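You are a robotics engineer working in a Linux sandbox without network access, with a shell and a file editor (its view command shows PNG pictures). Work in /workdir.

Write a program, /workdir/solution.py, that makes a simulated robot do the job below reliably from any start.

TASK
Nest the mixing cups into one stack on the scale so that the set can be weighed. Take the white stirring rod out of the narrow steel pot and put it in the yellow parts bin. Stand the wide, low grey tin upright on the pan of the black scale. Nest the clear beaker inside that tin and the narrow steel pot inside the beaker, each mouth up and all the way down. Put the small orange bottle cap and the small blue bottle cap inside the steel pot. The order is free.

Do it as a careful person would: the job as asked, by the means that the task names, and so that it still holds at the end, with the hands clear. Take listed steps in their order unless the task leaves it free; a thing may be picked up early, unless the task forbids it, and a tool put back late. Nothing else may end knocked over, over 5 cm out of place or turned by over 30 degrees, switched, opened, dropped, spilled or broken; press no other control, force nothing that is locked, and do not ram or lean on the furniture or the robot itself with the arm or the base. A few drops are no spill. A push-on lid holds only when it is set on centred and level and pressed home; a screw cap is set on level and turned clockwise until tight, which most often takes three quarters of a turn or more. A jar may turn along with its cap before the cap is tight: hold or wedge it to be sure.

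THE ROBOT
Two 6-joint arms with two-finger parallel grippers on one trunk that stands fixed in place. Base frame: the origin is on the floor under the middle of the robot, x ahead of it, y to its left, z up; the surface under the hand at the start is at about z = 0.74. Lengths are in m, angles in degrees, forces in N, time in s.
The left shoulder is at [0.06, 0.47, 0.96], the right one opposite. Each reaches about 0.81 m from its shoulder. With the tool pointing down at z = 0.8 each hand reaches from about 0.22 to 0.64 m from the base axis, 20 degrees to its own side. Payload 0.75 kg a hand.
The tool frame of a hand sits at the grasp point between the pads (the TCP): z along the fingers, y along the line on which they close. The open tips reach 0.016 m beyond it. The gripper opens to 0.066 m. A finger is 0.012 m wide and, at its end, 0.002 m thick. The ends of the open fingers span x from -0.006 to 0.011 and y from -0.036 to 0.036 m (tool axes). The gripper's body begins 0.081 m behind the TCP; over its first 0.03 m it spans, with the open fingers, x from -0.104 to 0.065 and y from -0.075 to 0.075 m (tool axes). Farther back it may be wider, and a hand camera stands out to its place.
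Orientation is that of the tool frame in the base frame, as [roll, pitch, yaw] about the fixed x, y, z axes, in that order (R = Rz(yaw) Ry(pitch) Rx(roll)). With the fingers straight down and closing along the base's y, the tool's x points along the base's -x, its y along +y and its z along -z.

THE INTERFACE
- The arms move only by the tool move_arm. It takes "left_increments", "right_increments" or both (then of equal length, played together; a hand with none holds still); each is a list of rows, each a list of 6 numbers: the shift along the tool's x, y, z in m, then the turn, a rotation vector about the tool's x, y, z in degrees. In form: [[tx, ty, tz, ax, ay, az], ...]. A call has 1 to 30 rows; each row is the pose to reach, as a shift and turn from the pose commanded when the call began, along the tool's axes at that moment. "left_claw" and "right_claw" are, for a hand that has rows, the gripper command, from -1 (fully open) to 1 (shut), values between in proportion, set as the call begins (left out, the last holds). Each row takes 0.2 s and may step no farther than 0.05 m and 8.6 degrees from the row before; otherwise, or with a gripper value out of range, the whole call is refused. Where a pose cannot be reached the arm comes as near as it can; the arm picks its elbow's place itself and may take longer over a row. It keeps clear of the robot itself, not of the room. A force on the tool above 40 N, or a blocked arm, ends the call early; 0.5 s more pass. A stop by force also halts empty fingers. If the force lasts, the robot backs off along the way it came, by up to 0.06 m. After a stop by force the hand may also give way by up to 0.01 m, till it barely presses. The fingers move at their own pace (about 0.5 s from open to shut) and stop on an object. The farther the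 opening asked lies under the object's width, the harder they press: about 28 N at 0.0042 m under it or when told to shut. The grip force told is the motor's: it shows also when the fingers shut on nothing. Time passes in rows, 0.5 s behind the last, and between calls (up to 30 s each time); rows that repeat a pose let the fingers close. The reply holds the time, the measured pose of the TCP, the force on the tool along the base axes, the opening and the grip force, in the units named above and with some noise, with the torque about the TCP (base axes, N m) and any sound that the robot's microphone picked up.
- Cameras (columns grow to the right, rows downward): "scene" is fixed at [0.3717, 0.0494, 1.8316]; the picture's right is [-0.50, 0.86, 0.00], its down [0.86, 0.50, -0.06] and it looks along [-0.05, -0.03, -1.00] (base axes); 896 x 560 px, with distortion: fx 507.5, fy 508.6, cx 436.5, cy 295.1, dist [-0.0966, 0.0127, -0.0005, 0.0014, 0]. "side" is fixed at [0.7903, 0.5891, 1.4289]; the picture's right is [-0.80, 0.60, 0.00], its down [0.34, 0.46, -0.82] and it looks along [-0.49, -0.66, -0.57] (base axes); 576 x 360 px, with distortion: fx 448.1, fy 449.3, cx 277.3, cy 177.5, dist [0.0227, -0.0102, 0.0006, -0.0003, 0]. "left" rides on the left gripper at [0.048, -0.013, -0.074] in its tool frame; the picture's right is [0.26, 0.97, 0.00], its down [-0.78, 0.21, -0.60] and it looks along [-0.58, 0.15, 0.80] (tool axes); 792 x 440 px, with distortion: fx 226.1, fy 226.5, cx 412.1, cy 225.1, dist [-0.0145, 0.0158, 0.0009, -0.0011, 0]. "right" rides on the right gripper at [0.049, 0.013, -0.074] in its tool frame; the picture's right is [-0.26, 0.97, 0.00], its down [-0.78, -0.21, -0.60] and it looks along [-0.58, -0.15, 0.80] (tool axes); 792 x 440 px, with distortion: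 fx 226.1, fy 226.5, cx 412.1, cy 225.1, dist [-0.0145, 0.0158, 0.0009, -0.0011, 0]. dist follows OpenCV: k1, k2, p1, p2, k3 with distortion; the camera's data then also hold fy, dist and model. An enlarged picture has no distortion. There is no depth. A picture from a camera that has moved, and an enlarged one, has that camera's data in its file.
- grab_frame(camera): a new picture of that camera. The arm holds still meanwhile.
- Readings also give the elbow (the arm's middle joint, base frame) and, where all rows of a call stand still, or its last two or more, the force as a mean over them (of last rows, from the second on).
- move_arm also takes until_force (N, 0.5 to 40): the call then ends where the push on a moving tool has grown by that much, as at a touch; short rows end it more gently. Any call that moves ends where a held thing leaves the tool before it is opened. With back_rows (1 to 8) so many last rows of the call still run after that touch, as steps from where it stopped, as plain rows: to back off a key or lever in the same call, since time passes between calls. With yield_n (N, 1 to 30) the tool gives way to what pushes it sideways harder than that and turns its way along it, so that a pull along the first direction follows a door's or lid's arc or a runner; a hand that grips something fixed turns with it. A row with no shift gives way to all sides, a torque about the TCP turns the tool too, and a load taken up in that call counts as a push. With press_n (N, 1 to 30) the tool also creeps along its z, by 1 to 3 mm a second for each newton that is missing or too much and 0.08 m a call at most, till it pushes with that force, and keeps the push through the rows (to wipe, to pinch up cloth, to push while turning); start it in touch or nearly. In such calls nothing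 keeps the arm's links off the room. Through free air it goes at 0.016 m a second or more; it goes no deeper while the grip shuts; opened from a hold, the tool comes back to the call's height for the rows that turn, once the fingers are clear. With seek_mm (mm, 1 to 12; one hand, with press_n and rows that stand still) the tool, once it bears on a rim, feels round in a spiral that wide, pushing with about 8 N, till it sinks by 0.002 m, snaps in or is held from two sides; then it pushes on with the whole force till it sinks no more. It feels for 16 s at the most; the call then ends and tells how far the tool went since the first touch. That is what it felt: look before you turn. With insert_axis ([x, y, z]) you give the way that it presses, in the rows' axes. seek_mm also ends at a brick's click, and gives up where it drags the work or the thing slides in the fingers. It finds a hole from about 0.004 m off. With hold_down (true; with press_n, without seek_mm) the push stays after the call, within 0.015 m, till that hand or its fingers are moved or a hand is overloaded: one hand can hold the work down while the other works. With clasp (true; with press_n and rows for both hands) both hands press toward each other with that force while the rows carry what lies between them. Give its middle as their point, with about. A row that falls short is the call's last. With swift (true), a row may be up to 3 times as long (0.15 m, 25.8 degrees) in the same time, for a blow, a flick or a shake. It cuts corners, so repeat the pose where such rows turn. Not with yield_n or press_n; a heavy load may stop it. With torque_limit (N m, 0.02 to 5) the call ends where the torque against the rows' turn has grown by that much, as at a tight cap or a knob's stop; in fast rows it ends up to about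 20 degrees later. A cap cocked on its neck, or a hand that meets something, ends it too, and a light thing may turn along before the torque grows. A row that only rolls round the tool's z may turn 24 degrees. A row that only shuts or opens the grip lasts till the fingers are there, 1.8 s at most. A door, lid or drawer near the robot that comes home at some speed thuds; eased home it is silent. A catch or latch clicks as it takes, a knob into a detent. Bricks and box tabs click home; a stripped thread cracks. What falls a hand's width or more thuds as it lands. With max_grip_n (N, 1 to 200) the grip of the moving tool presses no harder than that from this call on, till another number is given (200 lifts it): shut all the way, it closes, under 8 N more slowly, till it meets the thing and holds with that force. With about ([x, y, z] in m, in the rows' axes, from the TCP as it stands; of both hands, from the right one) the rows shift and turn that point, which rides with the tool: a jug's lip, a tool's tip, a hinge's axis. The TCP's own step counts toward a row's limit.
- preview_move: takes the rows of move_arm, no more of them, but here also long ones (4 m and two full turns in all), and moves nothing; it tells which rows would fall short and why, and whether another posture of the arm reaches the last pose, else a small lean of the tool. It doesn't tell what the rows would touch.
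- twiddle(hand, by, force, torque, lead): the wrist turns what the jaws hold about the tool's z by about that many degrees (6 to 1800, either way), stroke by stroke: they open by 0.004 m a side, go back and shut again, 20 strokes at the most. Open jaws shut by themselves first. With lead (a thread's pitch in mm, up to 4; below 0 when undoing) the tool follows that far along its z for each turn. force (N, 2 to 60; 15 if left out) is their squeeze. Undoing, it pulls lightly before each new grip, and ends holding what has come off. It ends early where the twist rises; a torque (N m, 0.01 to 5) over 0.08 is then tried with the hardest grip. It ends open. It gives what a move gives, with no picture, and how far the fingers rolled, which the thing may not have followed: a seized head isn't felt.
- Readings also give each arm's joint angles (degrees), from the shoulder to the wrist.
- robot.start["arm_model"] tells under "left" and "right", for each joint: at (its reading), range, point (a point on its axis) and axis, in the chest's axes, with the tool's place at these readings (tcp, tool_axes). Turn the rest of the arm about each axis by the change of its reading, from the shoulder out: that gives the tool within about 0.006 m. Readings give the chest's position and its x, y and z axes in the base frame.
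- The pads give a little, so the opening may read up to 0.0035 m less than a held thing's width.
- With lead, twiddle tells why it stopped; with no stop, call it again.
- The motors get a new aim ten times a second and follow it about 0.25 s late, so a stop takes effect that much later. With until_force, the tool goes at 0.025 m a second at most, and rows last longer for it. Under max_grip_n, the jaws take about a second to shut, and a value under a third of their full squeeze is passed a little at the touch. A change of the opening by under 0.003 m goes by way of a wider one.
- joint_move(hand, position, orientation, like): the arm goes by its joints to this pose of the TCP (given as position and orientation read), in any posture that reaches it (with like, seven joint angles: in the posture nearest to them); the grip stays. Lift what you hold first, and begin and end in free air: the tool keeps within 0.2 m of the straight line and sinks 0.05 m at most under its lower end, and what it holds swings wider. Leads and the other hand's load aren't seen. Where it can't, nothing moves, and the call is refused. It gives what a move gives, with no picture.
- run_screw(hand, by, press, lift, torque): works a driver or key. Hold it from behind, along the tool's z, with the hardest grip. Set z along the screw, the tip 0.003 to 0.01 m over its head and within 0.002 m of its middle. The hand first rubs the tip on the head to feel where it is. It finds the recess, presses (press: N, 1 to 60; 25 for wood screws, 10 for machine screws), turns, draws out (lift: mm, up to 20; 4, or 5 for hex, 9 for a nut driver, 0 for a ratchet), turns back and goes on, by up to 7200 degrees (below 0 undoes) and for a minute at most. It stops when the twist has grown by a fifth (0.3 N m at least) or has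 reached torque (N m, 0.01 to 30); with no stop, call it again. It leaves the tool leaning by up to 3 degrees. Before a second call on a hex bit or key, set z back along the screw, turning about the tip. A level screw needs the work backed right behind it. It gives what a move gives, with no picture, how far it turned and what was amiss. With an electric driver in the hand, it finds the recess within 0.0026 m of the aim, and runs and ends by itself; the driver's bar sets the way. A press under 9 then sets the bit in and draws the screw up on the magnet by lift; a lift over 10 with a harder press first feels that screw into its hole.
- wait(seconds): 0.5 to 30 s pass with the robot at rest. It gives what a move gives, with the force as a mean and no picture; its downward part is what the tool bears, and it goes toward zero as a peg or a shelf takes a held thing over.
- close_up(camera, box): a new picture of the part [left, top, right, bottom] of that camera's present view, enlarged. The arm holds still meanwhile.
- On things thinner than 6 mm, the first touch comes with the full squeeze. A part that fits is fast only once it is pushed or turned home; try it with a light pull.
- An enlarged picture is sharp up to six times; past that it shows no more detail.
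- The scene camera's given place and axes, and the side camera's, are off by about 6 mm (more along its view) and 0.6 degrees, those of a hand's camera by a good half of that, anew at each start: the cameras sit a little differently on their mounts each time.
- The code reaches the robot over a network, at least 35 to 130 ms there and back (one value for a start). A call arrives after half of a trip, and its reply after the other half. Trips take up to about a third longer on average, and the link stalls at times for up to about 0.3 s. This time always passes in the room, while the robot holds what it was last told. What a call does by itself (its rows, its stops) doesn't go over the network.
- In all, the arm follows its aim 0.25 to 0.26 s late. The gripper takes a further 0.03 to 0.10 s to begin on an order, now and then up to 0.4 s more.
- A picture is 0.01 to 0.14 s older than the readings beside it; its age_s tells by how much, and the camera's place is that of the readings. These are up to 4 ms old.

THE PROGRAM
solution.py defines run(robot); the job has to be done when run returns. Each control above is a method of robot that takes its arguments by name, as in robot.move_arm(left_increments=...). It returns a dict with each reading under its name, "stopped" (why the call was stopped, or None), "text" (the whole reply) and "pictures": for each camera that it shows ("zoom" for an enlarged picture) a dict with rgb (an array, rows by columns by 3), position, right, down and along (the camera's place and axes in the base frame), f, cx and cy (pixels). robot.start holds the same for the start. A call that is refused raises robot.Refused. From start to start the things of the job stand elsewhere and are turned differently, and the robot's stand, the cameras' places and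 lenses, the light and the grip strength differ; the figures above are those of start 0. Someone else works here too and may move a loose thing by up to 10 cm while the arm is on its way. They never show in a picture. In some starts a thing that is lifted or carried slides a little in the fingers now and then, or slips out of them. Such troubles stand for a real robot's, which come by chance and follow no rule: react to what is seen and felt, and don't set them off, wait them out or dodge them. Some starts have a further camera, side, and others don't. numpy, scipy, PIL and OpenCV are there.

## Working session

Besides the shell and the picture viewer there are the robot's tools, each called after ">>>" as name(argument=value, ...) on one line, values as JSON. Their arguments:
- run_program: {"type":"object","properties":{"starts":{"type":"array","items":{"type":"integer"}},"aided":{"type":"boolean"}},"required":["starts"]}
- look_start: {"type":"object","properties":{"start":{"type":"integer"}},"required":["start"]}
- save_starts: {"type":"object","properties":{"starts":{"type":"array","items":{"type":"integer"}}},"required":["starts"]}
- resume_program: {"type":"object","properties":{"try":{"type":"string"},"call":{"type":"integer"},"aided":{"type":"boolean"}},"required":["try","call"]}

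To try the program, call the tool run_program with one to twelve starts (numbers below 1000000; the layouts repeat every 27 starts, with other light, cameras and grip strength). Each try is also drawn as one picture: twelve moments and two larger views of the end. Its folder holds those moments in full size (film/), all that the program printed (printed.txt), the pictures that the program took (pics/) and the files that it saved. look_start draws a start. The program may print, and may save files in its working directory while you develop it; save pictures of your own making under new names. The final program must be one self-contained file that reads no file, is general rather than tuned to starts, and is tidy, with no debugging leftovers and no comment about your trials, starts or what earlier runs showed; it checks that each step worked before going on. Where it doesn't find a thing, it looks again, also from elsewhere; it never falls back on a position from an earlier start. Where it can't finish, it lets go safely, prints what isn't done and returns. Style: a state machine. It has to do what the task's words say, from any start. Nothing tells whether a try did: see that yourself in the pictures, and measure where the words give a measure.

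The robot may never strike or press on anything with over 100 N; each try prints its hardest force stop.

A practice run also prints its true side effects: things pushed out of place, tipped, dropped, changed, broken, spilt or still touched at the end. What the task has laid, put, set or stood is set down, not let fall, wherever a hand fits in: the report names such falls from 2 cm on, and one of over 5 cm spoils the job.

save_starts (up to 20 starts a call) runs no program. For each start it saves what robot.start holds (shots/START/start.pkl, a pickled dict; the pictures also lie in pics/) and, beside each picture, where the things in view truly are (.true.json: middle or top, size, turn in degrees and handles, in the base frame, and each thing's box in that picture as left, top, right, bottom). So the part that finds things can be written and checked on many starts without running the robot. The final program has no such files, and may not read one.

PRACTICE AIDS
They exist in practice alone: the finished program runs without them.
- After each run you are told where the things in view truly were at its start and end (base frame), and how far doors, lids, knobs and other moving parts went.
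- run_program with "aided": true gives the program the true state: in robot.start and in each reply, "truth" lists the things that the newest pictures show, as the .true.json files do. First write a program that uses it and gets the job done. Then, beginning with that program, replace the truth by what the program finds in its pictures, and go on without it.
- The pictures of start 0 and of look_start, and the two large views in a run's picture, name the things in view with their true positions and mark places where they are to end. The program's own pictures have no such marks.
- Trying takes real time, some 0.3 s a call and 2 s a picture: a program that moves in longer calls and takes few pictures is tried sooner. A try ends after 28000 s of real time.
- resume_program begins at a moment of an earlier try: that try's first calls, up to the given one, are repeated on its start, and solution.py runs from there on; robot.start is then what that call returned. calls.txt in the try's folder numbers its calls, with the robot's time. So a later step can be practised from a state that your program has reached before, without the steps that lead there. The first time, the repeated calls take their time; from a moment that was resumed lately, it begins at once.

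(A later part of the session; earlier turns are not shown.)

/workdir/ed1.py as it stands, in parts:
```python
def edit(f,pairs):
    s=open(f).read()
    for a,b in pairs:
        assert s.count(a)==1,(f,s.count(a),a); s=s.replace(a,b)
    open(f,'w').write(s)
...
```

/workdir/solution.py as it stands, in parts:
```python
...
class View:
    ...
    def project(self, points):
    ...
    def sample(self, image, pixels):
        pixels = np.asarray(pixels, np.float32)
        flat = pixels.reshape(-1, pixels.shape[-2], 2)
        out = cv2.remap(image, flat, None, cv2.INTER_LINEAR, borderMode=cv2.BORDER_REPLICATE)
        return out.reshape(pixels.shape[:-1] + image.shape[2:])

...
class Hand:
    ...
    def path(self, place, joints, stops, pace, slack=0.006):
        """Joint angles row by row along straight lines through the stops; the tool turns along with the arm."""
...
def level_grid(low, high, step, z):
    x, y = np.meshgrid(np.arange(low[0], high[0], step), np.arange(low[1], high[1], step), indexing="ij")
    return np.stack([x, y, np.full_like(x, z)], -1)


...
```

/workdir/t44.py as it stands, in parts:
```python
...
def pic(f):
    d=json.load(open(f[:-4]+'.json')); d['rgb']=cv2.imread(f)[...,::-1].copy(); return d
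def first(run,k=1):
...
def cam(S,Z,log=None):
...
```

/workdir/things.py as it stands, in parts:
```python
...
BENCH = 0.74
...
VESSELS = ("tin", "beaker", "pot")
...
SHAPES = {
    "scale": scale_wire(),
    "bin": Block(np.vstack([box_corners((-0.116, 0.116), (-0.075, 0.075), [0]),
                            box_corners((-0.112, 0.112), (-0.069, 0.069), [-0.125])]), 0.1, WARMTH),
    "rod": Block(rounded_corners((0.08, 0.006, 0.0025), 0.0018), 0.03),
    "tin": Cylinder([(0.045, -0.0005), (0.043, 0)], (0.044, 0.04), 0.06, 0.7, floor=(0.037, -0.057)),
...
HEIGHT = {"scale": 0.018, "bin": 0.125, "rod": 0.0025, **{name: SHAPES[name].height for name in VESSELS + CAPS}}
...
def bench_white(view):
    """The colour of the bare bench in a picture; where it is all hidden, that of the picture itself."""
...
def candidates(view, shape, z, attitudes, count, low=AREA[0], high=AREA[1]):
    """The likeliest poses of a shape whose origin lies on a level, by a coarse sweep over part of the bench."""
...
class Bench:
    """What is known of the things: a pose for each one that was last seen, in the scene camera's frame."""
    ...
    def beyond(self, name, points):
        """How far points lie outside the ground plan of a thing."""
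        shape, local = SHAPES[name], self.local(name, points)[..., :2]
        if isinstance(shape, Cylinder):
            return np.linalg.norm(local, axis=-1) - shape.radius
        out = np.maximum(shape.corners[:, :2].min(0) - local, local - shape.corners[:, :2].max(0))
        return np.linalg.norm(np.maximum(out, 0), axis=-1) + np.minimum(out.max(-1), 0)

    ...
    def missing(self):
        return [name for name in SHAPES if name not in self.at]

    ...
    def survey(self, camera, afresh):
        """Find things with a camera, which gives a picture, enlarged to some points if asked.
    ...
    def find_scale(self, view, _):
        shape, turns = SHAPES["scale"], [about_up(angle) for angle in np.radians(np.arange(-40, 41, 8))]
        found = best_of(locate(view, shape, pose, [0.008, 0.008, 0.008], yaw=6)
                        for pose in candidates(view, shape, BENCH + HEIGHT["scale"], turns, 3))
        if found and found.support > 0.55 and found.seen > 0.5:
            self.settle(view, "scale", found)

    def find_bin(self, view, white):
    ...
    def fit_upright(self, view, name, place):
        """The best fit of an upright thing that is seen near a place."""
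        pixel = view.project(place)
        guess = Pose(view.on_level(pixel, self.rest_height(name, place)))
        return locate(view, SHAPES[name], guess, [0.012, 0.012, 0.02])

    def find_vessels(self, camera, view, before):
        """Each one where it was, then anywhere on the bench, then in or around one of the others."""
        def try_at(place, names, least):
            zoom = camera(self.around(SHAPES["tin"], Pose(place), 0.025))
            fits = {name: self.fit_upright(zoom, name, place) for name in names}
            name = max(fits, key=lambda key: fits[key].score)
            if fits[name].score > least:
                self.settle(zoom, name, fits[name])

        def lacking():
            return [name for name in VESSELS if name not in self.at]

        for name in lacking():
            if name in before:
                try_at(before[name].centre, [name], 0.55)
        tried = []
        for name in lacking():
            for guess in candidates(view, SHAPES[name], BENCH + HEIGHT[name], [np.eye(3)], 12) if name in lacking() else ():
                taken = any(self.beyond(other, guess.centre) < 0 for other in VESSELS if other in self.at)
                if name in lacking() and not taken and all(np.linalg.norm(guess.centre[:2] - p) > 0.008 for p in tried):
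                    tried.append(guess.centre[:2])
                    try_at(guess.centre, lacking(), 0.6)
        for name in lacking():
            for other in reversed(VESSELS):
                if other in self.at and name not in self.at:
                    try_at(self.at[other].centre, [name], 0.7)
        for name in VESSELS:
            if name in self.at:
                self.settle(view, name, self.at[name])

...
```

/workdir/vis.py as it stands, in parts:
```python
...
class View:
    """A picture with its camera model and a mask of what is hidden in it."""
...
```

```bash
cd /workdir && cat > t53.py <<'E'
from t44 import *
runs=[r for p in sys.argv[2:] for r in sorted(glob.glob('runs/'+p+'*'))]
for r in runs:
  B=Bench()
  for k in range(1,int(sys.argv[1])+1):
    x=first(r,k)
    if not x or len(x[1])<4: continue
    S,Z=x; v=View(S); white=bench_white(v); B.find_scale(v,white); B.find_bin(v,white)
    seen=[]
    def spy(view,name,place):
        f=Bench.fit_upright(B,view,name,place)
        if view.focal[0]>1.5*v.focal[0]: seen.append('%s %.2f(seen %.1f)@%.2f,%.2f'%(name[:3],f.score,f.seen,*f.centre[:2]))
        return f
    B.fit_upright=spy; B.find_vessels(cam(S,Z),v,{})
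    print(r[5:],' | '.join(s for s in seen if float(s[4:8])>.5),flush=True)
E
(timeout 200 python t53.py 1 041_start21 041_start220 041_start221 > o1.txt 2>&1 &); timeout 200 python t53.py 1 041_start222 041_start223 041_start224 041_start225 041_start226 041_start227; sleep 6; cat o1.txt; grep -h "fit_upright\|zoom" runs/037_start190/log.txt | head -20; sed -n 1,30p runs/037_start190/log.txt | cut -c1-150
```

```text
041_start222 tin 0.87(seen 1.0)@0.32,-0.21 | bea 0.66(seen 1.0)@0.33,-0.21 | bea 0.94(seen 1.0)@0.48,-0.36 | pot 0.86(seen 1.0)@0.34,0.14
041_start223 tin 0.90(seen 1.0)@0.38,-0.18 | bea 0.62(seen 1.0)@0.40,-0.16 | bea 0.93(seen 1.0)@0.53,-0.15 | pot 0.91(seen 1.0)@0.35,0.22
041_start224 tin 0.94(seen 1.0)@0.40,-0.27 | bea 0.57(seen 1.0)@0.42,-0.25 | pot 0.51(seen 1.0)@0.42,-0.26 | bea 0.93(seen 1.0)@0.57,-0.32 | pot 0.92(seen 1.0)@0.40,0.10
041_start225 tin 0.89(seen 1.0)@0.39,-0.31 | bea 0.60(seen 1.0)@0.40,-0.29 | bea 0.92(seen 1.0)@0.43,-0.19 | pot 0.93(seen 1.0)@0.36,0.17
041_start226 tin 0.91(seen 1.0)@0.41,-0.31 | bea 0.59(seen 1.0)@0.42,-0.29 | bea 0.93(seen 1.0)@0.51,-0.18 | pot 0.51(seen 1.0)@0.51,-0.18 | pot 0.91(seen 1.0)@0.34,0.16
041_start227 tin 0.91(seen 1.0)@0.35,-0.33 | bea 0.54(seen 1.0)@0.37,-0.31 | bea 0.91(seen 1.0)@0.48,-0.40 | pot 0.52(seen 1.0)@0.47,-0.41 | pot 0.93(seen 1.0)@0.32,0.08
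041_start216 tin 0.89(seen 1.0)@0.32,-0.23 | bea 0.59(seen 1.0)@0.34,-0.19 | bea 0.61(seen 1.0)@0.35,-0.17 | pot 0.89(seen 1.0)@0.32,0.12
041_start217 tin 0.89(seen 1.0)@0.32,-0.26 | bea 0.52(seen 1.0)@0.33,-0.23 | bea 0.58(seen 1.0)@0.36,0.20 | pot 0.93(seen 1.0)@0.36,0.20 | bea 0.52(seen 1.0)@0.34,-0.20 | bea 0.89(seen 1.0)@0.45,-0.23
041_start218 tin 0.91(seen 1.0)@0.46,-0.29 | bea 0.56(seen 1.0)@0.47,-0.27 | bea 0.92(seen 1.0)@0.54,-0.18 | pot 0.88(seen 1.0)@0.35,0.16
041_start219 tin 0.95(seen 1.0)@0.43,-0.23 | bea 0.65(seen 1.0)@0.44,-0.22 | bea 0.90(seen 1.0)@0.56,-0.30 | pot 0.52(seen 1.0)@0.57,-0.29 | pot 0.87(seen 1.0)@0.40,0.17
041_start220 tin 0.88(seen 1.0)@0.31,-0.18 | bea 0.68(seen 1.0)@0.34,-0.18 | bea 0.93(seen 1.0)@0.42,-0.24 | pot 0.57(seen 1.0)@0.42,-0.24 | pot 0.88(seen 1.0)@0.35,0.22
041_start221 tin 0.92(seen 1.0)@0.27,-0.16 | bea 0.68(seen 1.0)@0.27,-0.15 | pot 0.53(seen 1.0)@0.27,-0.14 | bea 0.92(seen 1.0)@0.40,-0.28 | pot 0.83(seen 1.0)@0.30,0.22
   L008 #6 fit_upright tin off [-6.8  1.2 -2.1] lean [0. 0.] sup 0.90 seen 1.00
   L009 #6 fit_upright beaker off [-1.   8.  -0.2] lean [-0.  0.] sup 0.63 seen 1.00
   L010 #6 fit_upright pot off [ 3.1 13.5 12.8] lean [-0.  0.] sup 0.53 seen 1.00
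   L011 #7 fit_upright beaker off [  0.9   0.1 -10.9] lean [0. 0.] sup 0.92 seen 1.00
   L012 #7 fit_upright pot off [ 1.6  3.1 19. ] lean [ 0. -0.] sup 0.55 seen 1.00
   L013 #8 fit_upright pot off [-4.1  3.5 -9.5] lean [-0.  0.] sup 0.88 seen 1.00
   L014 #9 fit_upright blue cap off [ -2.4  -1.3 -23.1] lean [-0.  0.] sup 0.91 seen 1.00
   L015 #10 fit_upright orange cap off [ -2.2   1.2 -23.3] lean [-0.  0.] sup 0.91 seen 1.00
   L020 #30 fit_upright tin off [-0.4 -0.7 -2.8] lean [0. 0.] sup 0.90 seen 1.00
   L021 #31 fit_upright beaker off [-0.3 -1.8 -9.6] lean [0. 0.] sup 0.92 seen 1.00
   L022 #32 fit_upright pot off [ -2.1   2.1 -10.5] lean [-0.  0.] sup 0.89 seen 1.00
   L023 #33 fit_upright blue cap off [ -2.5  -1.3 -23.2] lean [-0.  0.] sup 0.90 seen 1.00
   L024 #34 fit_upright orange cap off [ -2.2   1.2 -23. ] lean [-0.  0.] sup 0.92 seen 1.00
   L032 #58 fit_upright tin off [-1.1 -0.  -5. ] lean [0. 0.] sup 0.90 seen 1.00
   L033 #59 fit_upright beaker off [ -0.2  -2.  -10.1] lean [0. 0.] sup 0.92 seen 1.00
   L034 #60 fit_upright pot off [-0.8  1.2 -9.7] lean [-0.  0.] sup 0.88 seen 1.00
   L035 #61 fit_upright blue cap off [ -2.5  -1.4 -23.1] lean [-0.  0.] sup 0.90 seen 1.00
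   L036 #62 fit_upright orange cap off [ -2.3   1.2 -23. ] lean [-0.  0.] sup 0.91 seen 1.00
   L042 #99 fit_upright tin off [ 0.2 -0.2 -4.3] lean [0. 0.] sup 0.90 seen 1.00
   L043 #100 fit_upright beaker off [-0.2 -2.  -9.8] lean [0. 0.] sup 0.91 seen 1.00
   L001 #2 calibrate Wire off [ 0.1 -0.8  1.7] lean [-0.  0.] sup 0.96 seen 0.94
   L002 #4 calibrate Wire off [ 3.6 -0.4 -0.7] lean [-0. -0.] sup 0.95 seen 0.94
SURVEY #4 t=8 real 24
   L003 #5 <genexpr> scale off [-3.8 -3.  -9.9] lean [ 0. -0.] sup 0.94 seen 1.00
   L004 #5 <genexpr> scale off [ 1.1  4.7 -4. ] lean [-0. -0.] sup 0.53 seen 1.00
   L005 #5 <genexpr> scale off [-1.2 -1.2 -0.7] lean [ 0. -0.] sup 0.37 seen 1.00
   L006 #5 <genexpr> bin off [ 2.5  0.8 -2.7] lean [0. 0.] sup 0.77 seen 1.00
   L007 #5 <genexpr> bin off [ 3.4 -4.2 -0.4] lean [-0.  0.] sup 0.42 seen 1.00
   L008 #6 fit_upright tin off [-6.8  1.2 -2.1] lean [0. 0.] sup 0.90 seen 1.00
   L009 #6 fit_upright beaker off [-1.   8.  -0.2] lean [-0.  0.] sup 0.63 seen 1.00
   L010 #6 fit_upright pot off [ 3.1 13.5 12.8] lean [-0.  0.] sup 0.53 seen 1.00
   L011 #7 fit_upright beaker off [  0.9   0.1 -10.9] lean [0. 0.] sup 0.92 seen 1.00
   L012 #7 fit_upright pot off [ 1.6  3.1 19. ] lean [ 0. -0.] sup 0.55 seen 1.00
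   L013 #8 fit_upright pot off [-4.1  3.5 -9.5] lean [-0.  0.] sup 0.88 seen 1.00
   L014 #9 fit_upright blue cap off [ -2.4  -1.3 -23.1] lean [-0.  0.] sup 0.91 seen 1.00
   L015 #10 fit_upright orange cap off [ -2.2   1.2 -23.3] lean [-0.  0.] sup 0.91 seen 1.00
  AT scale [513.   7. 758.] bin [535. 257. 865.] tin [ 315. -259.  800.] beaker [ 441. -233.  835.] pot [347. 197. 820.] blue cap [327. -52. 756.] ora
PLAN #12 t=8 real 89
  ==> ('rod', 'left', 1, 0) host bin tilt 43 cost 1.7 0
APPROACH #13 t=8 real 92 w 0.0659 tip [ 270.4  388.7 1076.6] bias [0. 0. 0.] skew [0. 0. 0.]
   L016 #16 fit pot off [3.8 9.6 1. ] lean [-0.   0.3] sup 0.92 seen 0.91
GRASP #17 t=26 real 118 w 0.0400 tip [347.  163.5 886.8] bias [ -3.7 -10.1  -1. ] skew [ 0.   0.3 -0. ]
   shut #19 w 0.0038 Fg 33.1 tip [  1.  -34.4  48.5]
  load [57.6  0.1 12.7] lean [-57.2   3.4] w 0.0038
CARRY #20 t=31 real 135 w 0.0038 tip [347.1 124.7 958.6] bias [ -3.7 -10.1  -1. ] skew [ 0.   0.3 -0. ]
ALIGN #21 t=36 real 152 w 0.0038 tip [520.  209.  932.4] bias [ -3.7 -10.1  -1. ] skew [ 0.   0.3 -0. ]
   L017 #22 has_moved bin off [-1.6  0.2 -1.9] lean [0. 0.] sup 0.86 seen 0.47
  load [57.6  0.1 12.7] lean [-48.9  29.6] w 0.0038
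LOWER #22 t=36 real 161 w 0.0038 tip [520.  209.  932.4] bias [ -3.7 -10.1  -1. ] skew [ 0.   0.3 -0. ]
   sink #24 8.0 lag 3.4 side [ 0.3 -1.2] F [2.8, -1.4, 7.3] w 0.0038 
```

```bash
cd /workdir && python - <<'E'
import glob,re,numpy as np,collections
np.set_printoptions(precision=2,suppress=True,linewidth=200)
d=collections.defaultdict(list)
for f in glob.glob('runs/03[4-9]*/log.txt')+glob.glob('runs/040*/log.txt'):
    by=collections.defaultdict(list)
    for l in open(f):
        m=re.search(r'#(\d+) fit_upright (tin|beaker|pot) off .* sup ([\d.]+) seen ([\d.]+)',l)
        if m: by[int(m[1])].append((float(m[3]),m[2],float(m[4]),f[5:-8],int(m[1])))
    for k,v in by.items():
        b=max(v); d[b[1]].append(b)
for n,v in d.items():
    s=np.array([x[0] for x in v]); print(n,len(s),np.histogram(s,[0,.5,.55,.6,.65,.7,.75,.8,.85,1])[0]); print('  ',[(x[0],x[3],x[4]) for x in sorted(v) if .6<=x[0]<.78][:24])
E
```

```text
tin 755 [172   9   2   1   1   4  23  79 464]
   [(0.6, '038_start198', 641), (0.69, '038_start198', 679), (0.72, '035_start186', 50), (0.72, '036_start188', 401), (0.74, '035_start181', 357), (0.74, '035_start183', 344), (0.75, '035_start166', 355), (0.77, '035_start173', 377)]
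beaker 676 [ 83   5   3   4   2   1  10  17 551]
   [(0.6, '034_start153', 300), (0.6, '038_start203', 723), (0.6, '038_start203', 745), (0.61, '034_start153', 282), (0.67, '034_start153', 347), (0.68, '034_start153', 331), (0.72, '034_start150', 202), (0.75, '034_start150', 221), (0.75, '034_start150', 238), (0.75, '036_start188', 234), (0.76, '037_start192', 222), (0.77, '034_start135', 160), (0.77, '036_start81', 279)]
pot 809 [195  10  11  14  10  16  26  86 441]
   [(0.6, '036_start167', 243), (0.6, '038_start198', 573), (0.6, '038_start198', 596), (0.6, '038_start198', 600), (0.62, '036_start184', 262), (0.62, '036_start167', 163), (0.62, '036_start167', 205), (0.63, '036_start184', 190), (0.63, '036_start167', 174), (0.63, '036_start167', 253), (0.63, '036_start167', 286), (0.64, '038_start198', 654), (0.64, '036_start184', 170), (0.64, '036_start179', 511), (0.65, '038_start198', 680), (0.65, '036_start167', 343), (0.65, '038_start198', 582), (0.65, '038_start198', 605), (0.66, '036_start167', 373), (0.66, '036_start167', 354), (0.68, '036_start167', 274), (0.68, '036_start167', 353), (0.68, '040_start203', 605), (0.69, '036_start167', 342)]
```

```bash
cd /workdir && python - <<'E'
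from ed1 import edit
edit('things.py',[('taken = any(self.beyond(other, guess.centre) < 0 for other','taken = any(self.beyond(other, guess.centre) < 0.015 for other'),
('try_at(guess.centre, lacking(), 0.6)','try_at(guess.centre, lacking(), 0.7 if name == "beaker" else 0.6)'),
('''            for guess in candidates(view, SHAPES[name], BENCH + HEIGHT[name], [np.eye(3)], 12) if name in lacking() else ():
''','''            guesses = candidates(view, SHAPES[name], BENCH + HEIGHT[name], [np.eye(3)], 12) if name in lacking() else ()
            for guess in guesses:
''')])
E
python build.py final; awk 'length>124{print FNR": "length}' solution.py; cat > t54.py <<'E'
from t44 import *
for r in [r for p in sys.argv[1:] for r in sorted(glob.glob('runs/'+p+'*'))]:
    S,Z=first(r); B=Bench(); B.survey(cam(S,Z),True)
    print(r[5:],B.missing(),{n[:3]:tuple(np.round(p.centre[:2],2).tolist()) for n,p in B.at.items() if n in VESSELS},'rod %.2f'%B.at['rod'].score if 'rod' in B.at else '',flush=True)
E
(timeout 120 python t54.py 041_start216 041_start217 041_start221 > o1.txt 2>&1 &); timeout 120 python t54.py 041_start227 041_start223 041_start220; timeout 100 python t18.py 5 7; cat o1.txt; mkdir -p old/v042 && cp head.py vis.py kin.py things.py plan.py job.py solution.py old/v042/
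```

```text
1917 lines
041_start227 [] {'tin': (0.35, -0.33), 'bea': (0.48, -0.4), 'pot': (0.32, 0.08)} rod 0.89
041_start223 [] {'tin': (0.38, -0.18), 'bea': (0.53, -0.14), 'pot': (0.35, 0.22)} rod 0.96
041_start220 [] {'tin': (0.31, -0.18), 'bea': (0.42, -0.24), 'pot': (0.35, 0.22)} rod 0.95
 5 rod l c0.4 | tin r28- 3.9 | blu l12 0.0 | ora l10 0.1 | bea>0.28,-0.02 r10+ 0.4 | pot l12- 0.0 | push l t12 | bea l18- 0.4 S67 8s 
 6 rod l c2.1 | tin r18+ 1.1 | blu l22 1.1 | ora l10 0.1 | bea>0.33,-0.03 r16+ 0.7 | pot l12- 0.0 | push l t12 | bea r24+ 1.6 S102 8s 
041_start216 [] {'tin': (0.33, -0.22), 'bea': (0.52, -0.25), 'pot': (0.32, 0.13)} rod 0.89
041_start217 [] {'tin': (0.32, -0.26), 'pot': (0.36, 0.2), 'bea': (0.45, -0.23)} rod 0.96
041_start221 [] {'tin': (0.27, -0.16), 'bea': (0.4, -0.28), 'pot': (0.3, 0.23)} rod 0.97
```

>>> run_program(starts=[228,229,230,231,232,233,234,235,236,237,238,239], aided=false)

```text
start 228: the program ran to its end; ended at 736 s after 442 calls; force stops 0; side effects: none; picture: runs/042_start228/film.png
truly, at the start (base frame, m): stirring rod middle [0.366, 0.101, 0.816], turned -90.0 degrees; repair kit bin middle [0.522, 0.205, 0.802], turned -163.0 degrees; scrap tin middle [0.373, -0.295, 0.77], turned 90.0 degrees; bench scale pan top [0.534, -0.07, 0.758], turned -90.0 degrees; lab beaker middle [0.516, -0.238, 0.787], turned 83.0 degrees; stirrer pot middle [0.366, 0.12, 0.78], turned -90.0 degrees; lid middle [0.346, 0.0, 0.748], turned -90.0 degrees; lid middle [0.346, -0.13, 0.748], turned -90.0 degrees; bench scale tare button middle [0.43, -0.125, 0.759], slid to -0.0 (shut 0.0, open 0.002); bench scale middle [0.516, -0.07, 0.749], turned -90.0 degrees
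truly, at the end (base frame, m): stirring rod middle [0.524, 0.195, 0.75], turned -75.0 degrees; repair kit bin middle [0.522, 0.205, 0.802], turned -163.0 degrees; scrap tin middle [0.53, -0.068, 0.788], turned 100.0 degrees; bench scale pan top [0.534, -0.07, 0.758], turned -90.0 degrees; lab beaker middle [0.532, -0.069, 0.809], turned 98.0 degrees; stirrer pot middle [0.532, -0.067, 0.807], turned -121.0 degrees; lid middle [0.53, -0.072, 0.795], turned -108.0 degrees; lid middle [0.529, -0.07, 0.779], turned -100.0 degrees; stator middle [0.55, -0.55, 0.907], turned 95.0 degrees; pad of route cards middle [0.42, 0.5, 0.745], turned -90.0 degrees
truly, parts that move: bench scale tare button slides from 0 (shut) to 2 (open) mm: -0 at the start, -0 to -0 on the way, -0 at the end; barcode scanner trigger turns from 0 (shut) to 12 (open) degrees: -0 at the start, -0 to -0 on the way, -0 at the end; air valve turns from 0 (shut) to 90 (open) degrees: 90 at the start, 90 to 90 on the way, 90 at the end; index button slides from 0 (shut) to 4 (open) mm: -0 at the start, -0 to -0 on the way, -0 at the end; earthing finger slides from 0 (shut) to 12 (open) mm: 6 at the start, 6 to 6 on the way, 6 at the end
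approach: the beaker is not where it was seen
Done: the cups are nested on the scale.

start 229: the program ran to its end; ended at 670 s after 384 calls; force stops 0; side effects: none; picture: runs/042_start229/film.png
truly, at the start (base frame, m): stirring rod middle [0.35, 0.128, 0.816], turned -90.0 degrees; repair kit bin middle [0.54, 0.207, 0.802], turned 0.0 degrees; scrap tin middle [0.326, -0.337, 0.77], turned 57.0 degrees; bench scale pan top [0.518, -0.043, 0.758], turned -90.0 degrees; lab beaker middle [0.535, -0.245, 0.787], turned -154.0 degrees; stirrer pot middle [0.35, 0.147, 0.78], turned -90.0 degrees; lid middle [0.33, 0.027, 0.748], turned -90.0 degrees; lid middle [0.33, -0.103, 0.748], turned -90.0 degrees; bench scale tare button middle [0.414, -0.098, 0.759], slid to -0.0 (shut 0.0, open 0.002); bench scale middle [0.5, -0.043, 0.749], turned -90.0 degrees
truly, at the end (base frame, m): stirring rod middle [0.538, 0.199, 0.75], turned -89.0 degrees; repair kit bin middle [0.54, 0.207, 0.802], turned 0.0 degrees; scrap tin middle [0.505, -0.043, 0.788], turned 68.0 degrees; bench scale pan top [0.518, -0.043, 0.758], turned -90.0 degrees; lab beaker middle [0.507, -0.04, 0.809], turned -126.0 degrees; stirrer pot middle [0.506, -0.041, 0.807], turned -113.0 degrees; lid middle [0.504, -0.041, 0.794], turned -96.0 degrees; lid middle [0.5, -0.04, 0.778], turned -93.0 degrees; stator middle [0.5, -0.55, 0.907], turned 95.0 degrees; pad of route cards middle [0.37, 0.5, 0.745], turned -90.0 degrees; sponge middle [0.4, 0.65, 0.756]
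truly, parts that move: bench scale tare button slides from 0 (shut) to 2 (open) mm: -0 at the start, -0 to -0 on the way, -0 at the end; barcode scanner trigger turns from 0 (shut) to 12 (open) degrees: -0 at the start, -0 to -0 on the way, -0 at the end; air valve turns from 0 (shut) to 90 (open) degrees: 90 at the start, 90 to 90 on the way, 90 at the end; index button slides from 0 (shut) to 4 (open) mm: -0 at the start, -0 to -0 on the way, -0 at the end; earthing finger slides from 0 (shut) to 12 (open) mm: 6 at the start, 6 to 6 on the way, 6 at the end
Done: the cups are nested on the scale.

start 230: the program ran to its end; ended at 749 s after 411 calls; force stops 0; side effects: none; picture: runs/042_start230/film.png
truly, at the start (base frame, m): stirring rod middle [0.35, 0.191, 0.816], turned -90.0 degrees; repair kit bin middle [0.478, 0.244, 0.802], turned 176.0 degrees; scrap tin middle [0.323, -0.225, 0.77], turned -173.0 degrees; bench scale pan top [0.518, 0.02, 0.758], turned -90.0 degrees; lab beaker middle [0.457, -0.225, 0.787], turned 57.0 degrees; stirrer pot middle [0.35, 0.21, 0.78], turned -90.0 degrees; lid middle [0.33, 0.09, 0.748], turned -90.0 degrees; lid middle [0.33, -0.04, 0.748], turned -90.0 degrees; bench scale tare button middle [0.414, -0.035, 0.759], slid to -0.0 (shut 0.0, open 0.002); bench scale middle [0.5, 0.02, 0.749], turned -90.0 degrees; bore gauge middle [0.68, -0.16, 0.91], turned -90.0 degrees
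truly, at the end (base frame, m): stirring rod middle [0.494, 0.243, 0.746], turned 170.0 degrees; repair kit bin middle [0.478, 0.244, 0.802], turned 176.0 degrees; scrap tin middle [0.503, 0.023, 0.788], turned -166.0 degrees; bench scale pan top [0.518, 0.02, 0.758], turned -90.0 degrees; lab beaker middle [0.503, 0.02, 0.809], turned 96.0 degrees; stirrer pot middle [0.503, 0.022, 0.807], turned -96.0 degrees; lid middle [0.5, 0.019, 0.794], turned -90.0 degrees; lid middle [0.503, 0.018, 0.778], turned -85.0 degrees; stator middle [0.5, -0.55, 0.907], turned 95.0 degrees; pad of route cards middle [0.37, 0.5, 0.745], turned -90.0 degrees; sponge middle [0.4, 0.65, 0.756]
truly, parts that move: bench scale tare button slides from 0 (shut) to 2 (open) mm: -0 at the start, -0 to -0 on the way, -0 at the end; barcode scanner trigger turns from 0 (shut) to 12 (open) degrees: -0 at the start, -0 to -0 on the way, -0 at the end; air valve turns from 0 (shut) to 90 (open) degrees: 90 at the start, 90 to 90 on the way, 90 at the end; earthing finger slides from 0 (shut) to 12 (open) mm: 6 at the start, 6 to 6 on the way, 6 at the end
Done: the cups are nested on the scale.

start 231: the program ran to its end; ended at 687 s after 399 calls; force stops 0; side effects: none; picture: runs/042_start231/film.png
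truly, at the start (base frame, m): stirring rod middle [0.305, 0.101, 0.816], turned -90.0 degrees; repair kit bin middle [0.445, 0.264, 0.802], turned 85.0 degrees; scrap tin middle [0.396, -0.23, 0.77], turned -149.0 degrees; bench scale pan top [0.473, -0.07, 0.758], turned -90.0 degrees; lab beaker middle [0.516, -0.374, 0.787], turned 174.0 degrees; stirrer pot middle [0.305, 0.12, 0.78], turned -90.0 degrees; lid middle [0.285, 0.0, 0.748], turned -90.0 degrees; lid middle [0.285, -0.13, 0.748], turned -90.0 degrees; bench scale tare button middle [0.369, -0.125, 0.759], slid to -0.0 (shut 0.0, open 0.002); bench scale middle [0.455, -0.07, 0.749], turned -90.0 degrees; stator middle [0.5, -0.55, 0.907], turned 95.0 degrees; bore gauge middle [0.635, -0.25, 0.91], turned -90.0 degrees
truly, at the end (base frame, m): stirring rod middle [0.457, 0.262, 0.75], turned -5.0 degrees; repair kit bin middle [0.445, 0.264, 0.802], turned 85.0 degrees; scrap tin middle [0.457, -0.044, 0.788], turned -138.0 degrees; bench scale pan top [0.473, -0.07, 0.758], turned -90.0 degrees; lab beaker middle [0.46, -0.044, 0.809], turned -146.0 degrees; stirrer pot middle [0.459, -0.045, 0.806], turned -108.0 degrees; lid middle [0.449, -0.044, 0.789], turned -96.0 degrees; lid middle [0.464, -0.045, 0.778], turned -95.0 degrees; stator middle [0.5, -0.55, 0.907], turned 95.0 degrees; pad of route cards middle [0.37, 0.5, 0.745], turned -90.0 degrees; bench scale tare button middle [0.369, -0.125, 0.759], slid to -0.0 (shut 0.0, open 0.002); sponge middle [0.4, 0.65, 0.756]
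truly, parts that move: bench scale tare button slides from 0 (shut) to 2 (open) mm: -0 at the start, -0 to -0 on the way, -0 at the end; air valve turns from 0 (shut) to 90 (open) degrees: 90 at the start, 90 to 90 on the way, 90 at the end; earthing finger slides from 0 (shut) to 12 (open) mm: 6 at the start, 6 to 6 on the way, 6 at the end
Done: the cups are nested on the scale.

start 232: the program ran to its end; ended at 690 s after 415 calls; force stops 0; side effects: none; picture: runs/042_start232/film.png
truly, at the start (base frame, m): stirring rod middle [0.35, 0.221, 0.816], turned -90.0 degrees; repair kit bin middle [0.473, 0.277, 0.802], turned -2.0 degrees; scrap tin middle [0.327, -0.262, 0.77], turned -66.0 degrees; bench scale pan top [0.518, 0.05, 0.758], turned -90.0 degrees; lab beaker middle [0.495, -0.175, 0.787], turned -95.0 degrees; stirrer pot middle [0.35, 0.24, 0.78], turned -90.0 degrees; lid middle [0.33, 0.12, 0.748], turned -90.0 degrees; lid middle [0.33, -0.01, 0.748], turned -90.0 degrees; bench scale tare button middle [0.414, -0.005, 0.759], slid to -0.0 (shut 0.0, open 0.002); bench scale middle [0.5, 0.05, 0.749], turned -90.0 degrees
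truly, at the end (base frame, m): stirring rod middle [0.473, 0.285, 0.75], turned 90.0 degrees; repair kit bin middle [0.473, 0.277, 0.802], turned -2.0 degrees; scrap tin middle [0.503, 0.047, 0.788], turned -25.0 degrees; bench scale pan top [0.518, 0.05, 0.758], turned -90.0 degrees; lab beaker middle [0.504, 0.047, 0.809], turned -69.0 degrees; stirrer pot middle [0.504, 0.045, 0.807], turned -108.0 degrees; lid middle [0.501, 0.04, 0.795], turned -99.0 degrees; lid middle [0.505, 0.043, 0.779], turned -93.0 degrees; stator middle [0.5, -0.5, 0.907], turned 95.0 degrees; pad of route cards middle [0.37, 0.55, 0.745], turned -90.0 degrees
truly, parts that move: bench scale tare button slides from 0 (shut) to 2 (open) mm: -0 at the start, -0 to -0 on the way, -0 at the end; barcode scanner trigger turns from 0 (shut) to 12 (open) degrees: -0 at the start, -0 to -0 on the way, -0 at the end; air valve turns from 0 (shut) to 90 (open) degrees: 90 at the start, 90 to 90 on the way, 90 at the end; earthing finger slides from 0 (shut) to 12 (open) mm: 6 at the start, 6 to 6 on the way, 6 at the end
Done: the cups are nested on the scale.

start 233: the program ran to its end; ended at 743 s after 447 calls; force stops 0; side effects: none; picture: runs/042_start233/film.png
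truly, at the start (base frame, m): stirring rod middle [0.356, 0.101, 0.816], turned -90.0 degrees; repair kit bin middle [0.478, 0.272, 0.802], turned -104.0 degrees; scrap tin middle [0.398, -0.292, 0.77], turned 5.0 degrees; bench scale pan top [0.524, -0.07, 0.758], turned -90.0 degrees; lab beaker middle [0.516, -0.228, 0.787], turned 34.0 degrees; stirrer pot middle [0.356, 0.12, 0.78], turned -90.0 degrees; lid middle [0.336, 0.0, 0.748], turned -90.0 degrees; lid middle [0.336, -0.13, 0.748], turned -90.0 degrees; bench scale tare button middle [0.42, -0.125, 0.759], slid to -0.0 (shut 0.0, open 0.002); bench scale middle [0.506, -0.07, 0.749], turned -90.0 degrees; bore gauge middle [0.686, -0.25, 0.91], turned -90.0 degrees; stator middle [0.55, -0.55, 0.907], turned 95.0 degrees
truly, at the end (base frame, m): stirring rod middle [0.476, 0.271, 0.75], turned 166.0 degrees; repair kit bin middle [0.478, 0.272, 0.802], turned -104.0 degrees; scrap tin middle [0.52, -0.069, 0.788], turned 14.0 degrees; bench scale pan top [0.524, -0.07, 0.758], turned -90.0 degrees; lab beaker middle [0.52, -0.069, 0.809], turned 53.0 degrees; stirrer pot middle [0.521, -0.067, 0.807], turned -114.0 degrees; lid middle [0.52, -0.065, 0.795], turned -104.0 degrees; lid middle [0.519, -0.07, 0.779], turned -93.0 degrees; stator middle [0.55, -0.55, 0.907], turned 95.0 degrees; pad of route cards middle [0.42, 0.5, 0.745], turned -90.0 degrees
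truly, parts that move: bench scale tare button slides from 0 (shut) to 2 (open) mm: -0 at the start, -0 to -0 on the way, -0 at the end; air valve turns from 0 (shut) to 90 (open) degrees: 90 at the start, 90 to 90 on the way, 90 at the end; index button slides from 0 (shut) to 4 (open) mm: -0 at the start, -0 to -0 on the way, -0 at the end; earthing finger slides from 0 (shut) to 12 (open) mm: 6 at the start, 6 to 6 on the way, 6 at the end
align: the tin is not where it was seen
Done: the cups are nested on the scale.

start 234: the program ran to its end; ended at 723 s after 388 calls; force stops 0; side effects: none; picture: runs/042_start234/film.png
truly, at the start (base frame, m): stirring rod middle [0.3, 0.072, 0.816], turned -90.0 degrees; repair kit bin middle [0.49, 0.151, 0.802], turned 0.0 degrees; scrap tin middle [0.33, -0.34, 0.77], turned 75.0 degrees; bench scale pan top [0.468, -0.099, 0.758], turned -90.0 degrees; lab beaker middle [0.473, -0.376, 0.787], turned -72.0 degrees; stirrer pot middle [0.3, 0.091, 0.78], turned -90.0 degrees; lid middle [0.28, -0.029, 0.748], turned -90.0 degrees; lid middle [0.28, -0.159, 0.748], turned -90.0 degrees; stator middle [0.45, -0.6, 0.907], turned 95.0 degrees; bench scale tare button middle [0.364, -0.154, 0.759], slid to -0.0 (shut 0.0, open 0.002); bench scale middle [0.45, -0.099, 0.749], turned -90.0 degrees; earthing finger middle [0.571, -0.6, 0.809], slid to 0.006 (shut 0.0, open 0.012); bore gauge middle [0.63, -0.279, 0.91], turned -90.0 degrees; barcode scanner middle [0.64, 0.191, 0.836], turned 90.0 degrees
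truly, at the end (base frame, m): stirring rod middle [0.489, 0.148, 0.75], turned -89.0 degrees; repair kit bin middle [0.49, 0.151, 0.802], turned 0.0 degrees; scrap tin middle [0.47, -0.098, 0.788], turned 90.0 degrees; bench scale pan top [0.468, -0.099, 0.758], turned -90.0 degrees; lab beaker middle [0.469, -0.096, 0.809], turned -22.0 degrees; stirrer pot middle [0.47, -0.096, 0.807], turned -112.0 degrees; lid middle [0.468, -0.093, 0.794], turned -103.0 degrees; lid middle [0.469, -0.097, 0.778], turned -101.0 degrees; stator middle [0.45, -0.6, 0.907], turned 95.0 degrees; pad of route cards middle [0.32, 0.45, 0.745], turned -90.0 degrees; sponge middle [0.35, 0.6, 0.756]; index button middle [0.545, 0.515, 0.818], slid to -0.0 (shut 0.0, open 0.004); bench scale tare button middle [0.364, -0.154, 0.759], slid to -0.0 (shut 0.0, open 0.002); call button middle [0.545, 0.592, 0.818], slid to -0.0 (shut 0.0, open 0.004)
truly, parts that move: bench scale tare button slides from 0 (shut) to 2 (open) mm: -0 at the start, -0 to -0 on the way, -0 at the end; earthing finger slides from 0 (shut) to 12 (open) mm: 6 at the start, 6 to 6 on the way, 6 at the end; index button slides from 0 (shut) to 4 (open) mm: -0 at the start, -0 to -0 on the way, -0 at the end; call button slides from 0 (shut) to 4 (open) mm: -0 at the start, -0 to -0 on the way, -0 at the end; barcode scanner trigger turns from 0 (shut) to 12 (open) degrees: -0 at the start, -0 to -0 on the way, -0 at the end; air valve turns from 0 (shut) to 90 (open) degrees: 90 at the start, 90 to 90 on the way, 90 at the end
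Done: the cups are nested on the scale.

start 235: the program ran to its end; ended at 680 s after 382 calls; force stops 0; side effects: none; picture: runs/042_start235/film.png
truly, at the start (base frame, m): stirring rod middle [0.3, 0.189, 0.816], turned -90.0 degrees; repair kit bin middle [0.452, 0.285, 0.802], turned 5.0 degrees; scrap tin middle [0.409, -0.277, 0.77], turned 50.0 degrees; bench scale pan top [0.468, 0.018, 0.758], turned -90.0 degrees; lab beaker middle [0.49, -0.127, 0.787], turned 108.0 degrees; stirrer pot middle [0.3, 0.208, 0.78], turned -90.0 degrees; lid middle [0.28, 0.088, 0.748], turned -90.0 degrees; lid middle [0.28, -0.042, 0.748], turned -90.0 degrees; bench scale tare button middle [0.364, -0.037, 0.759], slid to -0.0 (shut 0.0, open 0.002); bench scale middle [0.45, 0.018, 0.749], turned -90.0 degrees; bore gauge middle [0.63, -0.162, 0.91], turned -90.0 degrees; barcode scanner middle [0.64, 0.308, 0.836], turned 90.0 degrees; barcode scanner trigger middle [0.674, 0.308, 0.865], turned to -0.0 degrees (shut 0.0, open 12.0); stator middle [0.45, -0.5, 0.907], turned 95.0 degrees; ink pad middle [0.66, 0.078, 0.748], turned -90.0 degrees
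truly, at the end (base frame, m): stirring rod middle [0.451, 0.291, 0.75], turned -84.0 degrees; repair kit bin middle [0.452, 0.285, 0.802], turned 5.0 degrees; scrap tin middle [0.464, 0.024, 0.788], turned 72.0 degrees; bench scale pan top [0.468, 0.018, 0.758], turned -90.0 degrees; lab beaker middle [0.467, 0.022, 0.809], turned 152.0 degrees; stirrer pot middle [0.465, 0.023, 0.807], turned -92.0 degrees; lid middle [0.46, 0.024, 0.795], turned -77.0 degrees; lid middle [0.464, 0.024, 0.779], turned -69.0 degrees; stator middle [0.45, -0.5, 0.907], turned 95.0 degrees; pad of route cards middle [0.32, 0.55, 0.745], turned -90.0 degrees; earthing finger middle [0.571, -0.5, 0.809], slid to 0.006 (shut 0.0, open 0.012)
truly, parts that move: bench scale tare button slides from 0 (shut) to 2 (open) mm: -0 at the start, -0 to -0 on the way, -0 at the end; barcode scanner trigger turns from 0 (shut) to 12 (open) degrees: -0 at the start, -0 to -0 on the way, -0 at the end; earthing finger slides from 0 (shut) to 12 (open) mm: 6 at the start, 6 to 6 on the way, 6 at the end; air valve turns from 0 (shut) to 90 (open) degrees: 90 at the start, 90 to 90 on the way, 90 at the end
Done: the cups are nested on the scale.

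start 236: the program ran to its end; ended at 790 s after 529 calls; force stops 0; side effects: none; picture: runs/042_start236/film.png
truly, at the start (base frame, m): stirring rod middle [0.3, 0.176, 0.816], turned -90.0 degrees; repair kit bin middle [0.458, 0.269, 0.802], turned -170.0 degrees; scrap tin middle [0.272, -0.248, 0.77], turned 96.0 degrees; bench scale pan top [0.468, 0.005, 0.758], turned -90.0 degrees; lab beaker middle [0.439, -0.265, 0.787], turned 140.0 degrees; stirrer pot middle [0.3, 0.195, 0.78], turned -90.0 degrees; lid middle [0.28, 0.075, 0.748], turned -90.0 degrees; lid middle [0.28, -0.055, 0.748], turned -90.0 degrees; bench scale tare button middle [0.364, -0.05, 0.759], slid to -0.0 (shut 0.0, open 0.002); bench scale middle [0.45, 0.005, 0.749], turned -90.0 degrees; barcode scanner middle [0.64, 0.295, 0.836], turned 90.0 degrees; barcode scanner trigger middle [0.674, 0.295, 0.865], turned to -0.0 degrees (shut 0.0, open 12.0); ink pad middle [0.66, 0.065, 0.748], turned -90.0 degrees
truly, at the end (base frame, m): stirring rod middle [0.47, 0.252, 0.75], turned 105.0 degrees; repair kit bin middle [0.458, 0.269, 0.802], turned -169.0 degrees; scrap tin middle [0.465, 0.005, 0.788], turned 105.0 degrees; bench scale pan top [0.468, 0.005, 0.758], turned -90.0 degrees; lab beaker middle [0.466, 0.003, 0.809], turned -179.0 degrees; stirrer pot middle [0.464, 0.003, 0.807], turned -88.0 degrees; lid middle [0.462, 0.003, 0.794], turned -78.0 degrees; lid middle [0.462, -0.002, 0.778], turned -70.0 degrees; stator middle [0.45, -0.55, 0.907], turned 95.0 degrees; pad of route cards middle [0.32, 0.5, 0.745], turned -90.0 degrees; index button middle [0.545, 0.565, 0.818], slid to -0.0 (shut 0.0, open 0.004); sponge middle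 [0.35, 0.65, 0.756]; earthing finger middle [0.571, -0.55, 0.809], slid to 0.006 (shut 0.0, open 0.012)
truly, parts that move: bench scale tare button slides from 0 (shut) to 2 (open) mm: -0 at the start, -0 to -0 on the way, -0 at the end; barcode scanner trigger turns from 0 (shut) to 12 (open) degrees: -0 at the start, -0 to -0 on the way, -0 at the end; index button slides from 0 (shut) to 4 (open) mm: -0 at the start, -0 to -0 on the way, -0 at the end; earthing finger slides from 0 (shut) to 12 (open) mm: 6 at the start, 6 to 6 on the way, 6 at the end; air valve turns from 0 (shut) to 90 (open) degrees: 90 at the start, 90 to 90 on the way, 90 at the end
approach: the tin is not where it was seen
approach: the blue cap seems to have been moved
Done: the cups are nested on the scale.

start 237: the program ran to its end; ended at 797 s after 449 calls; force stops 0; side effects: none; picture: runs/042_start237/film.png
truly, at the start (base frame, m): stirring rod middle [0.35, 0.176, 0.816], turned -90.0 degrees; repair kit bin middle [0.54, 0.255, 0.802], turned 0.0 degrees; scrap tin middle [0.35, -0.155, 0.77], turned 33.0 degrees; bench scale pan top [0.518, 0.005, 0.758], turned -90.0 degrees; lab beaker middle [0.523, -0.164, 0.787], turned 74.0 degrees; stirrer pot middle [0.35, 0.195, 0.78], turned -90.0 degrees; lid middle [0.33, 0.075, 0.748], turned -90.0 degrees; lid middle [0.33, -0.055, 0.748], turned -90.0 degrees; bench scale tare button middle [0.414, -0.05, 0.759], slid to -0.0 (shut 0.0, open 0.002); bench scale middle [0.5, 0.005, 0.749], turned -90.0 degrees; bore gauge middle [0.68, -0.175, 0.91], turned -90.0 degrees
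truly, at the end (base frame, m): stirring rod middle [0.551, 0.248, 0.75], turned 54.0 degrees; repair kit bin middle [0.54, 0.255, 0.802], turned 0.0 degrees; scrap tin middle [0.504, 0.002, 0.788], turned 28.0 degrees; bench scale pan top [0.518, 0.005, 0.758], turned -90.0 degrees; lab beaker middle [0.505, -0.002, 0.809], turned 118.0 degrees; stirrer pot middle [0.504, 0.0, 0.806], turned -101.0 degrees; lid middle [0.501, 0.002, 0.794], turned -87.0 degrees; lid middle [0.501, -0.001, 0.778], turned -79.0 degrees; stator middle [0.5, -0.55, 0.907], turned 95.0 degrees; pad of route cards middle [0.37, 0.5, 0.745], turned -90.0 degrees; sponge middle [0.4, 0.65, 0.756]
truly, parts that move: bench scale tare button slides from 0 (shut) to 2 (open) mm: -0 at the start, -0 to -0 on the way, -0 at the end; barcode scanner trigger turns from 0 (shut) to 12 (open) degrees: -0 at the start, -0 to -0 on the way, -0 at the end; air valve turns from 0 (shut) to 90 (open) degrees: 90 at the start, 90 to 90 on the way, 90 at the end; earthing finger slides from 0 (shut) to 12 (open) mm: 6 at the start, 6 to 6 on the way, 6 at the end
approach: the beaker is not where it was seen
Done: the cups are nested on the scale.

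start 238: the program ran to its end; ended at 767 s after 426 calls; force stops 0; side effects: none; picture: runs/042_start238/film.png
truly, at the start (base frame, m): stirring rod middle [0.339, 0.101, 0.816], turned -90.0 degrees; repair kit bin middle [0.517, 0.219, 0.802], turned 3.0 degrees; scrap tin middle [0.378, -0.294, 0.77], turned 2.0 degrees; bench scale pan top [0.507, -0.07, 0.758], turned -90.0 degrees; lab beaker middle [0.519, -0.308, 0.787], turned -139.0 degrees; stirrer pot middle [0.339, 0.12, 0.78], turned -90.0 degrees; lid middle [0.319, 0.0, 0.748], turned -90.0 degrees; lid middle [0.319, -0.13, 0.748], turned -90.0 degrees; bench scale tare button middle [0.403, -0.125, 0.759], slid to -0.0 (shut 0.0, open 0.002); bench scale middle [0.489, -0.07, 0.749], turned -90.0 degrees; stator middle [0.45, -0.55, 0.907], turned 95.0 degrees; bore gauge middle [0.669, -0.25, 0.91], turned -90.0 degrees
truly, at the end (base frame, m): stirring rod middle [0.498, 0.215, 0.75], turned -75.0 degrees; repair kit bin middle [0.517, 0.219, 0.802], turned 3.0 degrees; scrap tin middle [0.508, -0.063, 0.788], turned 18.0 degrees; bench scale pan top [0.507, -0.07, 0.758], turned -90.0 degrees; lab beaker middle [0.509, -0.059, 0.809], turned -94.0 degrees; stirrer pot middle [0.509, -0.061, 0.807], turned -108.0 degrees; lid middle [0.507, -0.065, 0.795], turned -98.0 degrees; lid middle [0.509, -0.062, 0.779], turned -93.0 degrees; stator middle [0.45, -0.55, 0.907], turned 95.0 degrees; pad of route cards middle [0.32, 0.5, 0.745], turned -90.0 degrees; index button middle [0.545, 0.565, 0.818], slid to -0.0 (shut 0.0, open 0.004); sponge middle [0.35, 0.65, 0.756]; bench scale tare button middle [0.403, -0.125, 0.759], slid to -0.0 (shut 0.0, open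 0.002); earthing finger middle [0.571, -0.55, 0.809], slid to 0.006 (shut 0.0, open 0.012)
truly, parts that move: bench scale tare button slides from 0 (shut) to 2 (open) mm: -0 at the start, -0 to -0 on the way, -0 at the end; index button slides from 0 (shut) to 4 (open) mm: -0 at the start, -0 to -0 on the way, -0 at the end; earthing finger slides from 0 (shut) to 12 (open) mm: 6 at the start, 6 to 6 on the way, 6 at the end; air valve turns from 0 (shut) to 90 (open) degrees: 90 at the start, 90 to 90 on the way, 90 at the end; emergency stop slides from 0 (shut) to 8 (open) mm: 0 at the start, 0 to 0 on the way, 0 at the end
Done: the cups are nested on the scale.

start 239: the program ran to its end; ended at 704 s after 413 calls; force stops 0; side effects: none; picture: runs/042_start239/film.png
truly, at the start (base frame, m): stirring rod middle [0.339, 0.151, 0.816], turned -90.0 degrees; repair kit bin middle [0.529, 0.23, 0.802], turned 0.0 degrees; scrap tin middle [0.295, -0.293, 0.77], turned -163.0 degrees; bench scale pan top [0.507, -0.02, 0.758], turned -90.0 degrees; lab beaker middle [0.468, -0.305, 0.787], turned 106.0 degrees; stirrer pot middle [0.339, 0.17, 0.78], turned -90.0 degrees; lid middle [0.319, 0.05, 0.748], turned -90.0 degrees; lid middle [0.319, -0.08, 0.748], turned -90.0 degrees; stator middle [0.45, -0.5, 0.907], turned 95.0 degrees; bench scale tare button middle [0.403, -0.075, 0.759], slid to -0.0 (shut 0.0, open 0.002); earthing finger middle [0.571, -0.5, 0.809], slid to 0.006 (shut 0.0, open 0.012); bore gauge middle [0.669, -0.2, 0.91], turned -90.0 degrees; bench scale middle [0.489, -0.02, 0.749], turned -90.0 degrees
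truly, at the end (base frame, m): stirring rod middle [0.518, 0.228, 0.75], turned -83.0 degrees; repair kit bin middle [0.529, 0.23, 0.802], turned 0.0 degrees; scrap tin middle [0.497, -0.017, 0.788], turned -156.0 degrees; bench scale pan top [0.507, -0.02, 0.758], turned -90.0 degrees; lab beaker middle [0.499, -0.017, 0.809], turned 128.0 degrees; stirrer pot middle [0.497, -0.016, 0.806], turned -116.0 degrees; lid middle [0.492, -0.013, 0.794], turned -106.0 degrees; lid middle [0.494, -0.014, 0.778], turned -98.0 degrees; stator middle [0.45, -0.5, 0.907], turned 95.0 degrees; pad of route cards middle [0.32, 0.55, 0.745], turned -90.0 degrees; earthing finger middle [0.571, -0.5, 0.809], slid to 0.006 (shut 0.0, open 0.012); index button middle [0.545, 0.615, 0.818], slid to -0.0 (shut 0.0, open 0.004)
truly, parts that move: bench scale tare button slides from 0 (shut) to 2 (open) mm: -0 at the start, -0 to -0 on the way, -0 at the end; earthing finger slides from 0 (shut) to 12 (open) mm: 6 at the start, 6 to 6 on the way, 6 at the end; barcode scanner trigger turns from 0 (shut) to 12 (open) degrees: -0 at the start, -0 to -0 on the way, -0 at the end; air valve turns from 0 (shut) to 90 (open) degrees: 90 at the start, 90 to 90 on the way, 90 at the end; emergency stop slides from 0 (shut) to 8 (open) mm: 0 at the start, 0 to 0 on the way, 0 at the end; index button slides from 0 (shut) to 4 (open) mm: -0 at the start, -0 to -0 on the way, -0 at the end
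Done: the cups are nested on the scale.
```

```bash
cd /workdir; cmp solution.py old/v042/solution.py && cmp solution.py runs/042_start231/solution.py && echo same; P=runs/042_start231/pics; ls $P/*scene.png | sed 's|.*/||' | tr '\n' ' '; cat > t55.py <<'E'
from t44 import *
r='runs/'+sys.argv[1]; tiles=[]
c=np.array(eval(sys.argv[2]))
for f in sorted(glob.glob(r+'/pics/*scene.png'))[1:]:
    v=View(pic(f)); g=level_grid(c[:2]-.22,c[:2]+.22,.0014,.78); im=v.sample(v.rgb,v.project(g)).copy()
    cv2.putText(im,os.path.basename(f)[:3],(4,18),0,.6,(255,255,0),2); tiles.append(im)
while len(tiles)%5: tiles.append(tiles[0]*0)
cv2.imwrite(sys.argv[3],np.vstack([np.hstack(tiles[i:i+5]) for i in range(0,len(tiles),5)])[...,::-1])
E
python t55.py 042_start231 "(0.44,-0.09)" v/a.png; python t55.py 042_start233 "(0.48,-0.09)" v/b.png
```

```text
same
000_scene.png 006_scene.png 034_scene.png 044_scene.png 066_scene.png 076_scene.png 119_scene.png 164_scene.png 197_scene.png 247_scene.png 380_scene.png 429_scene.png 
```

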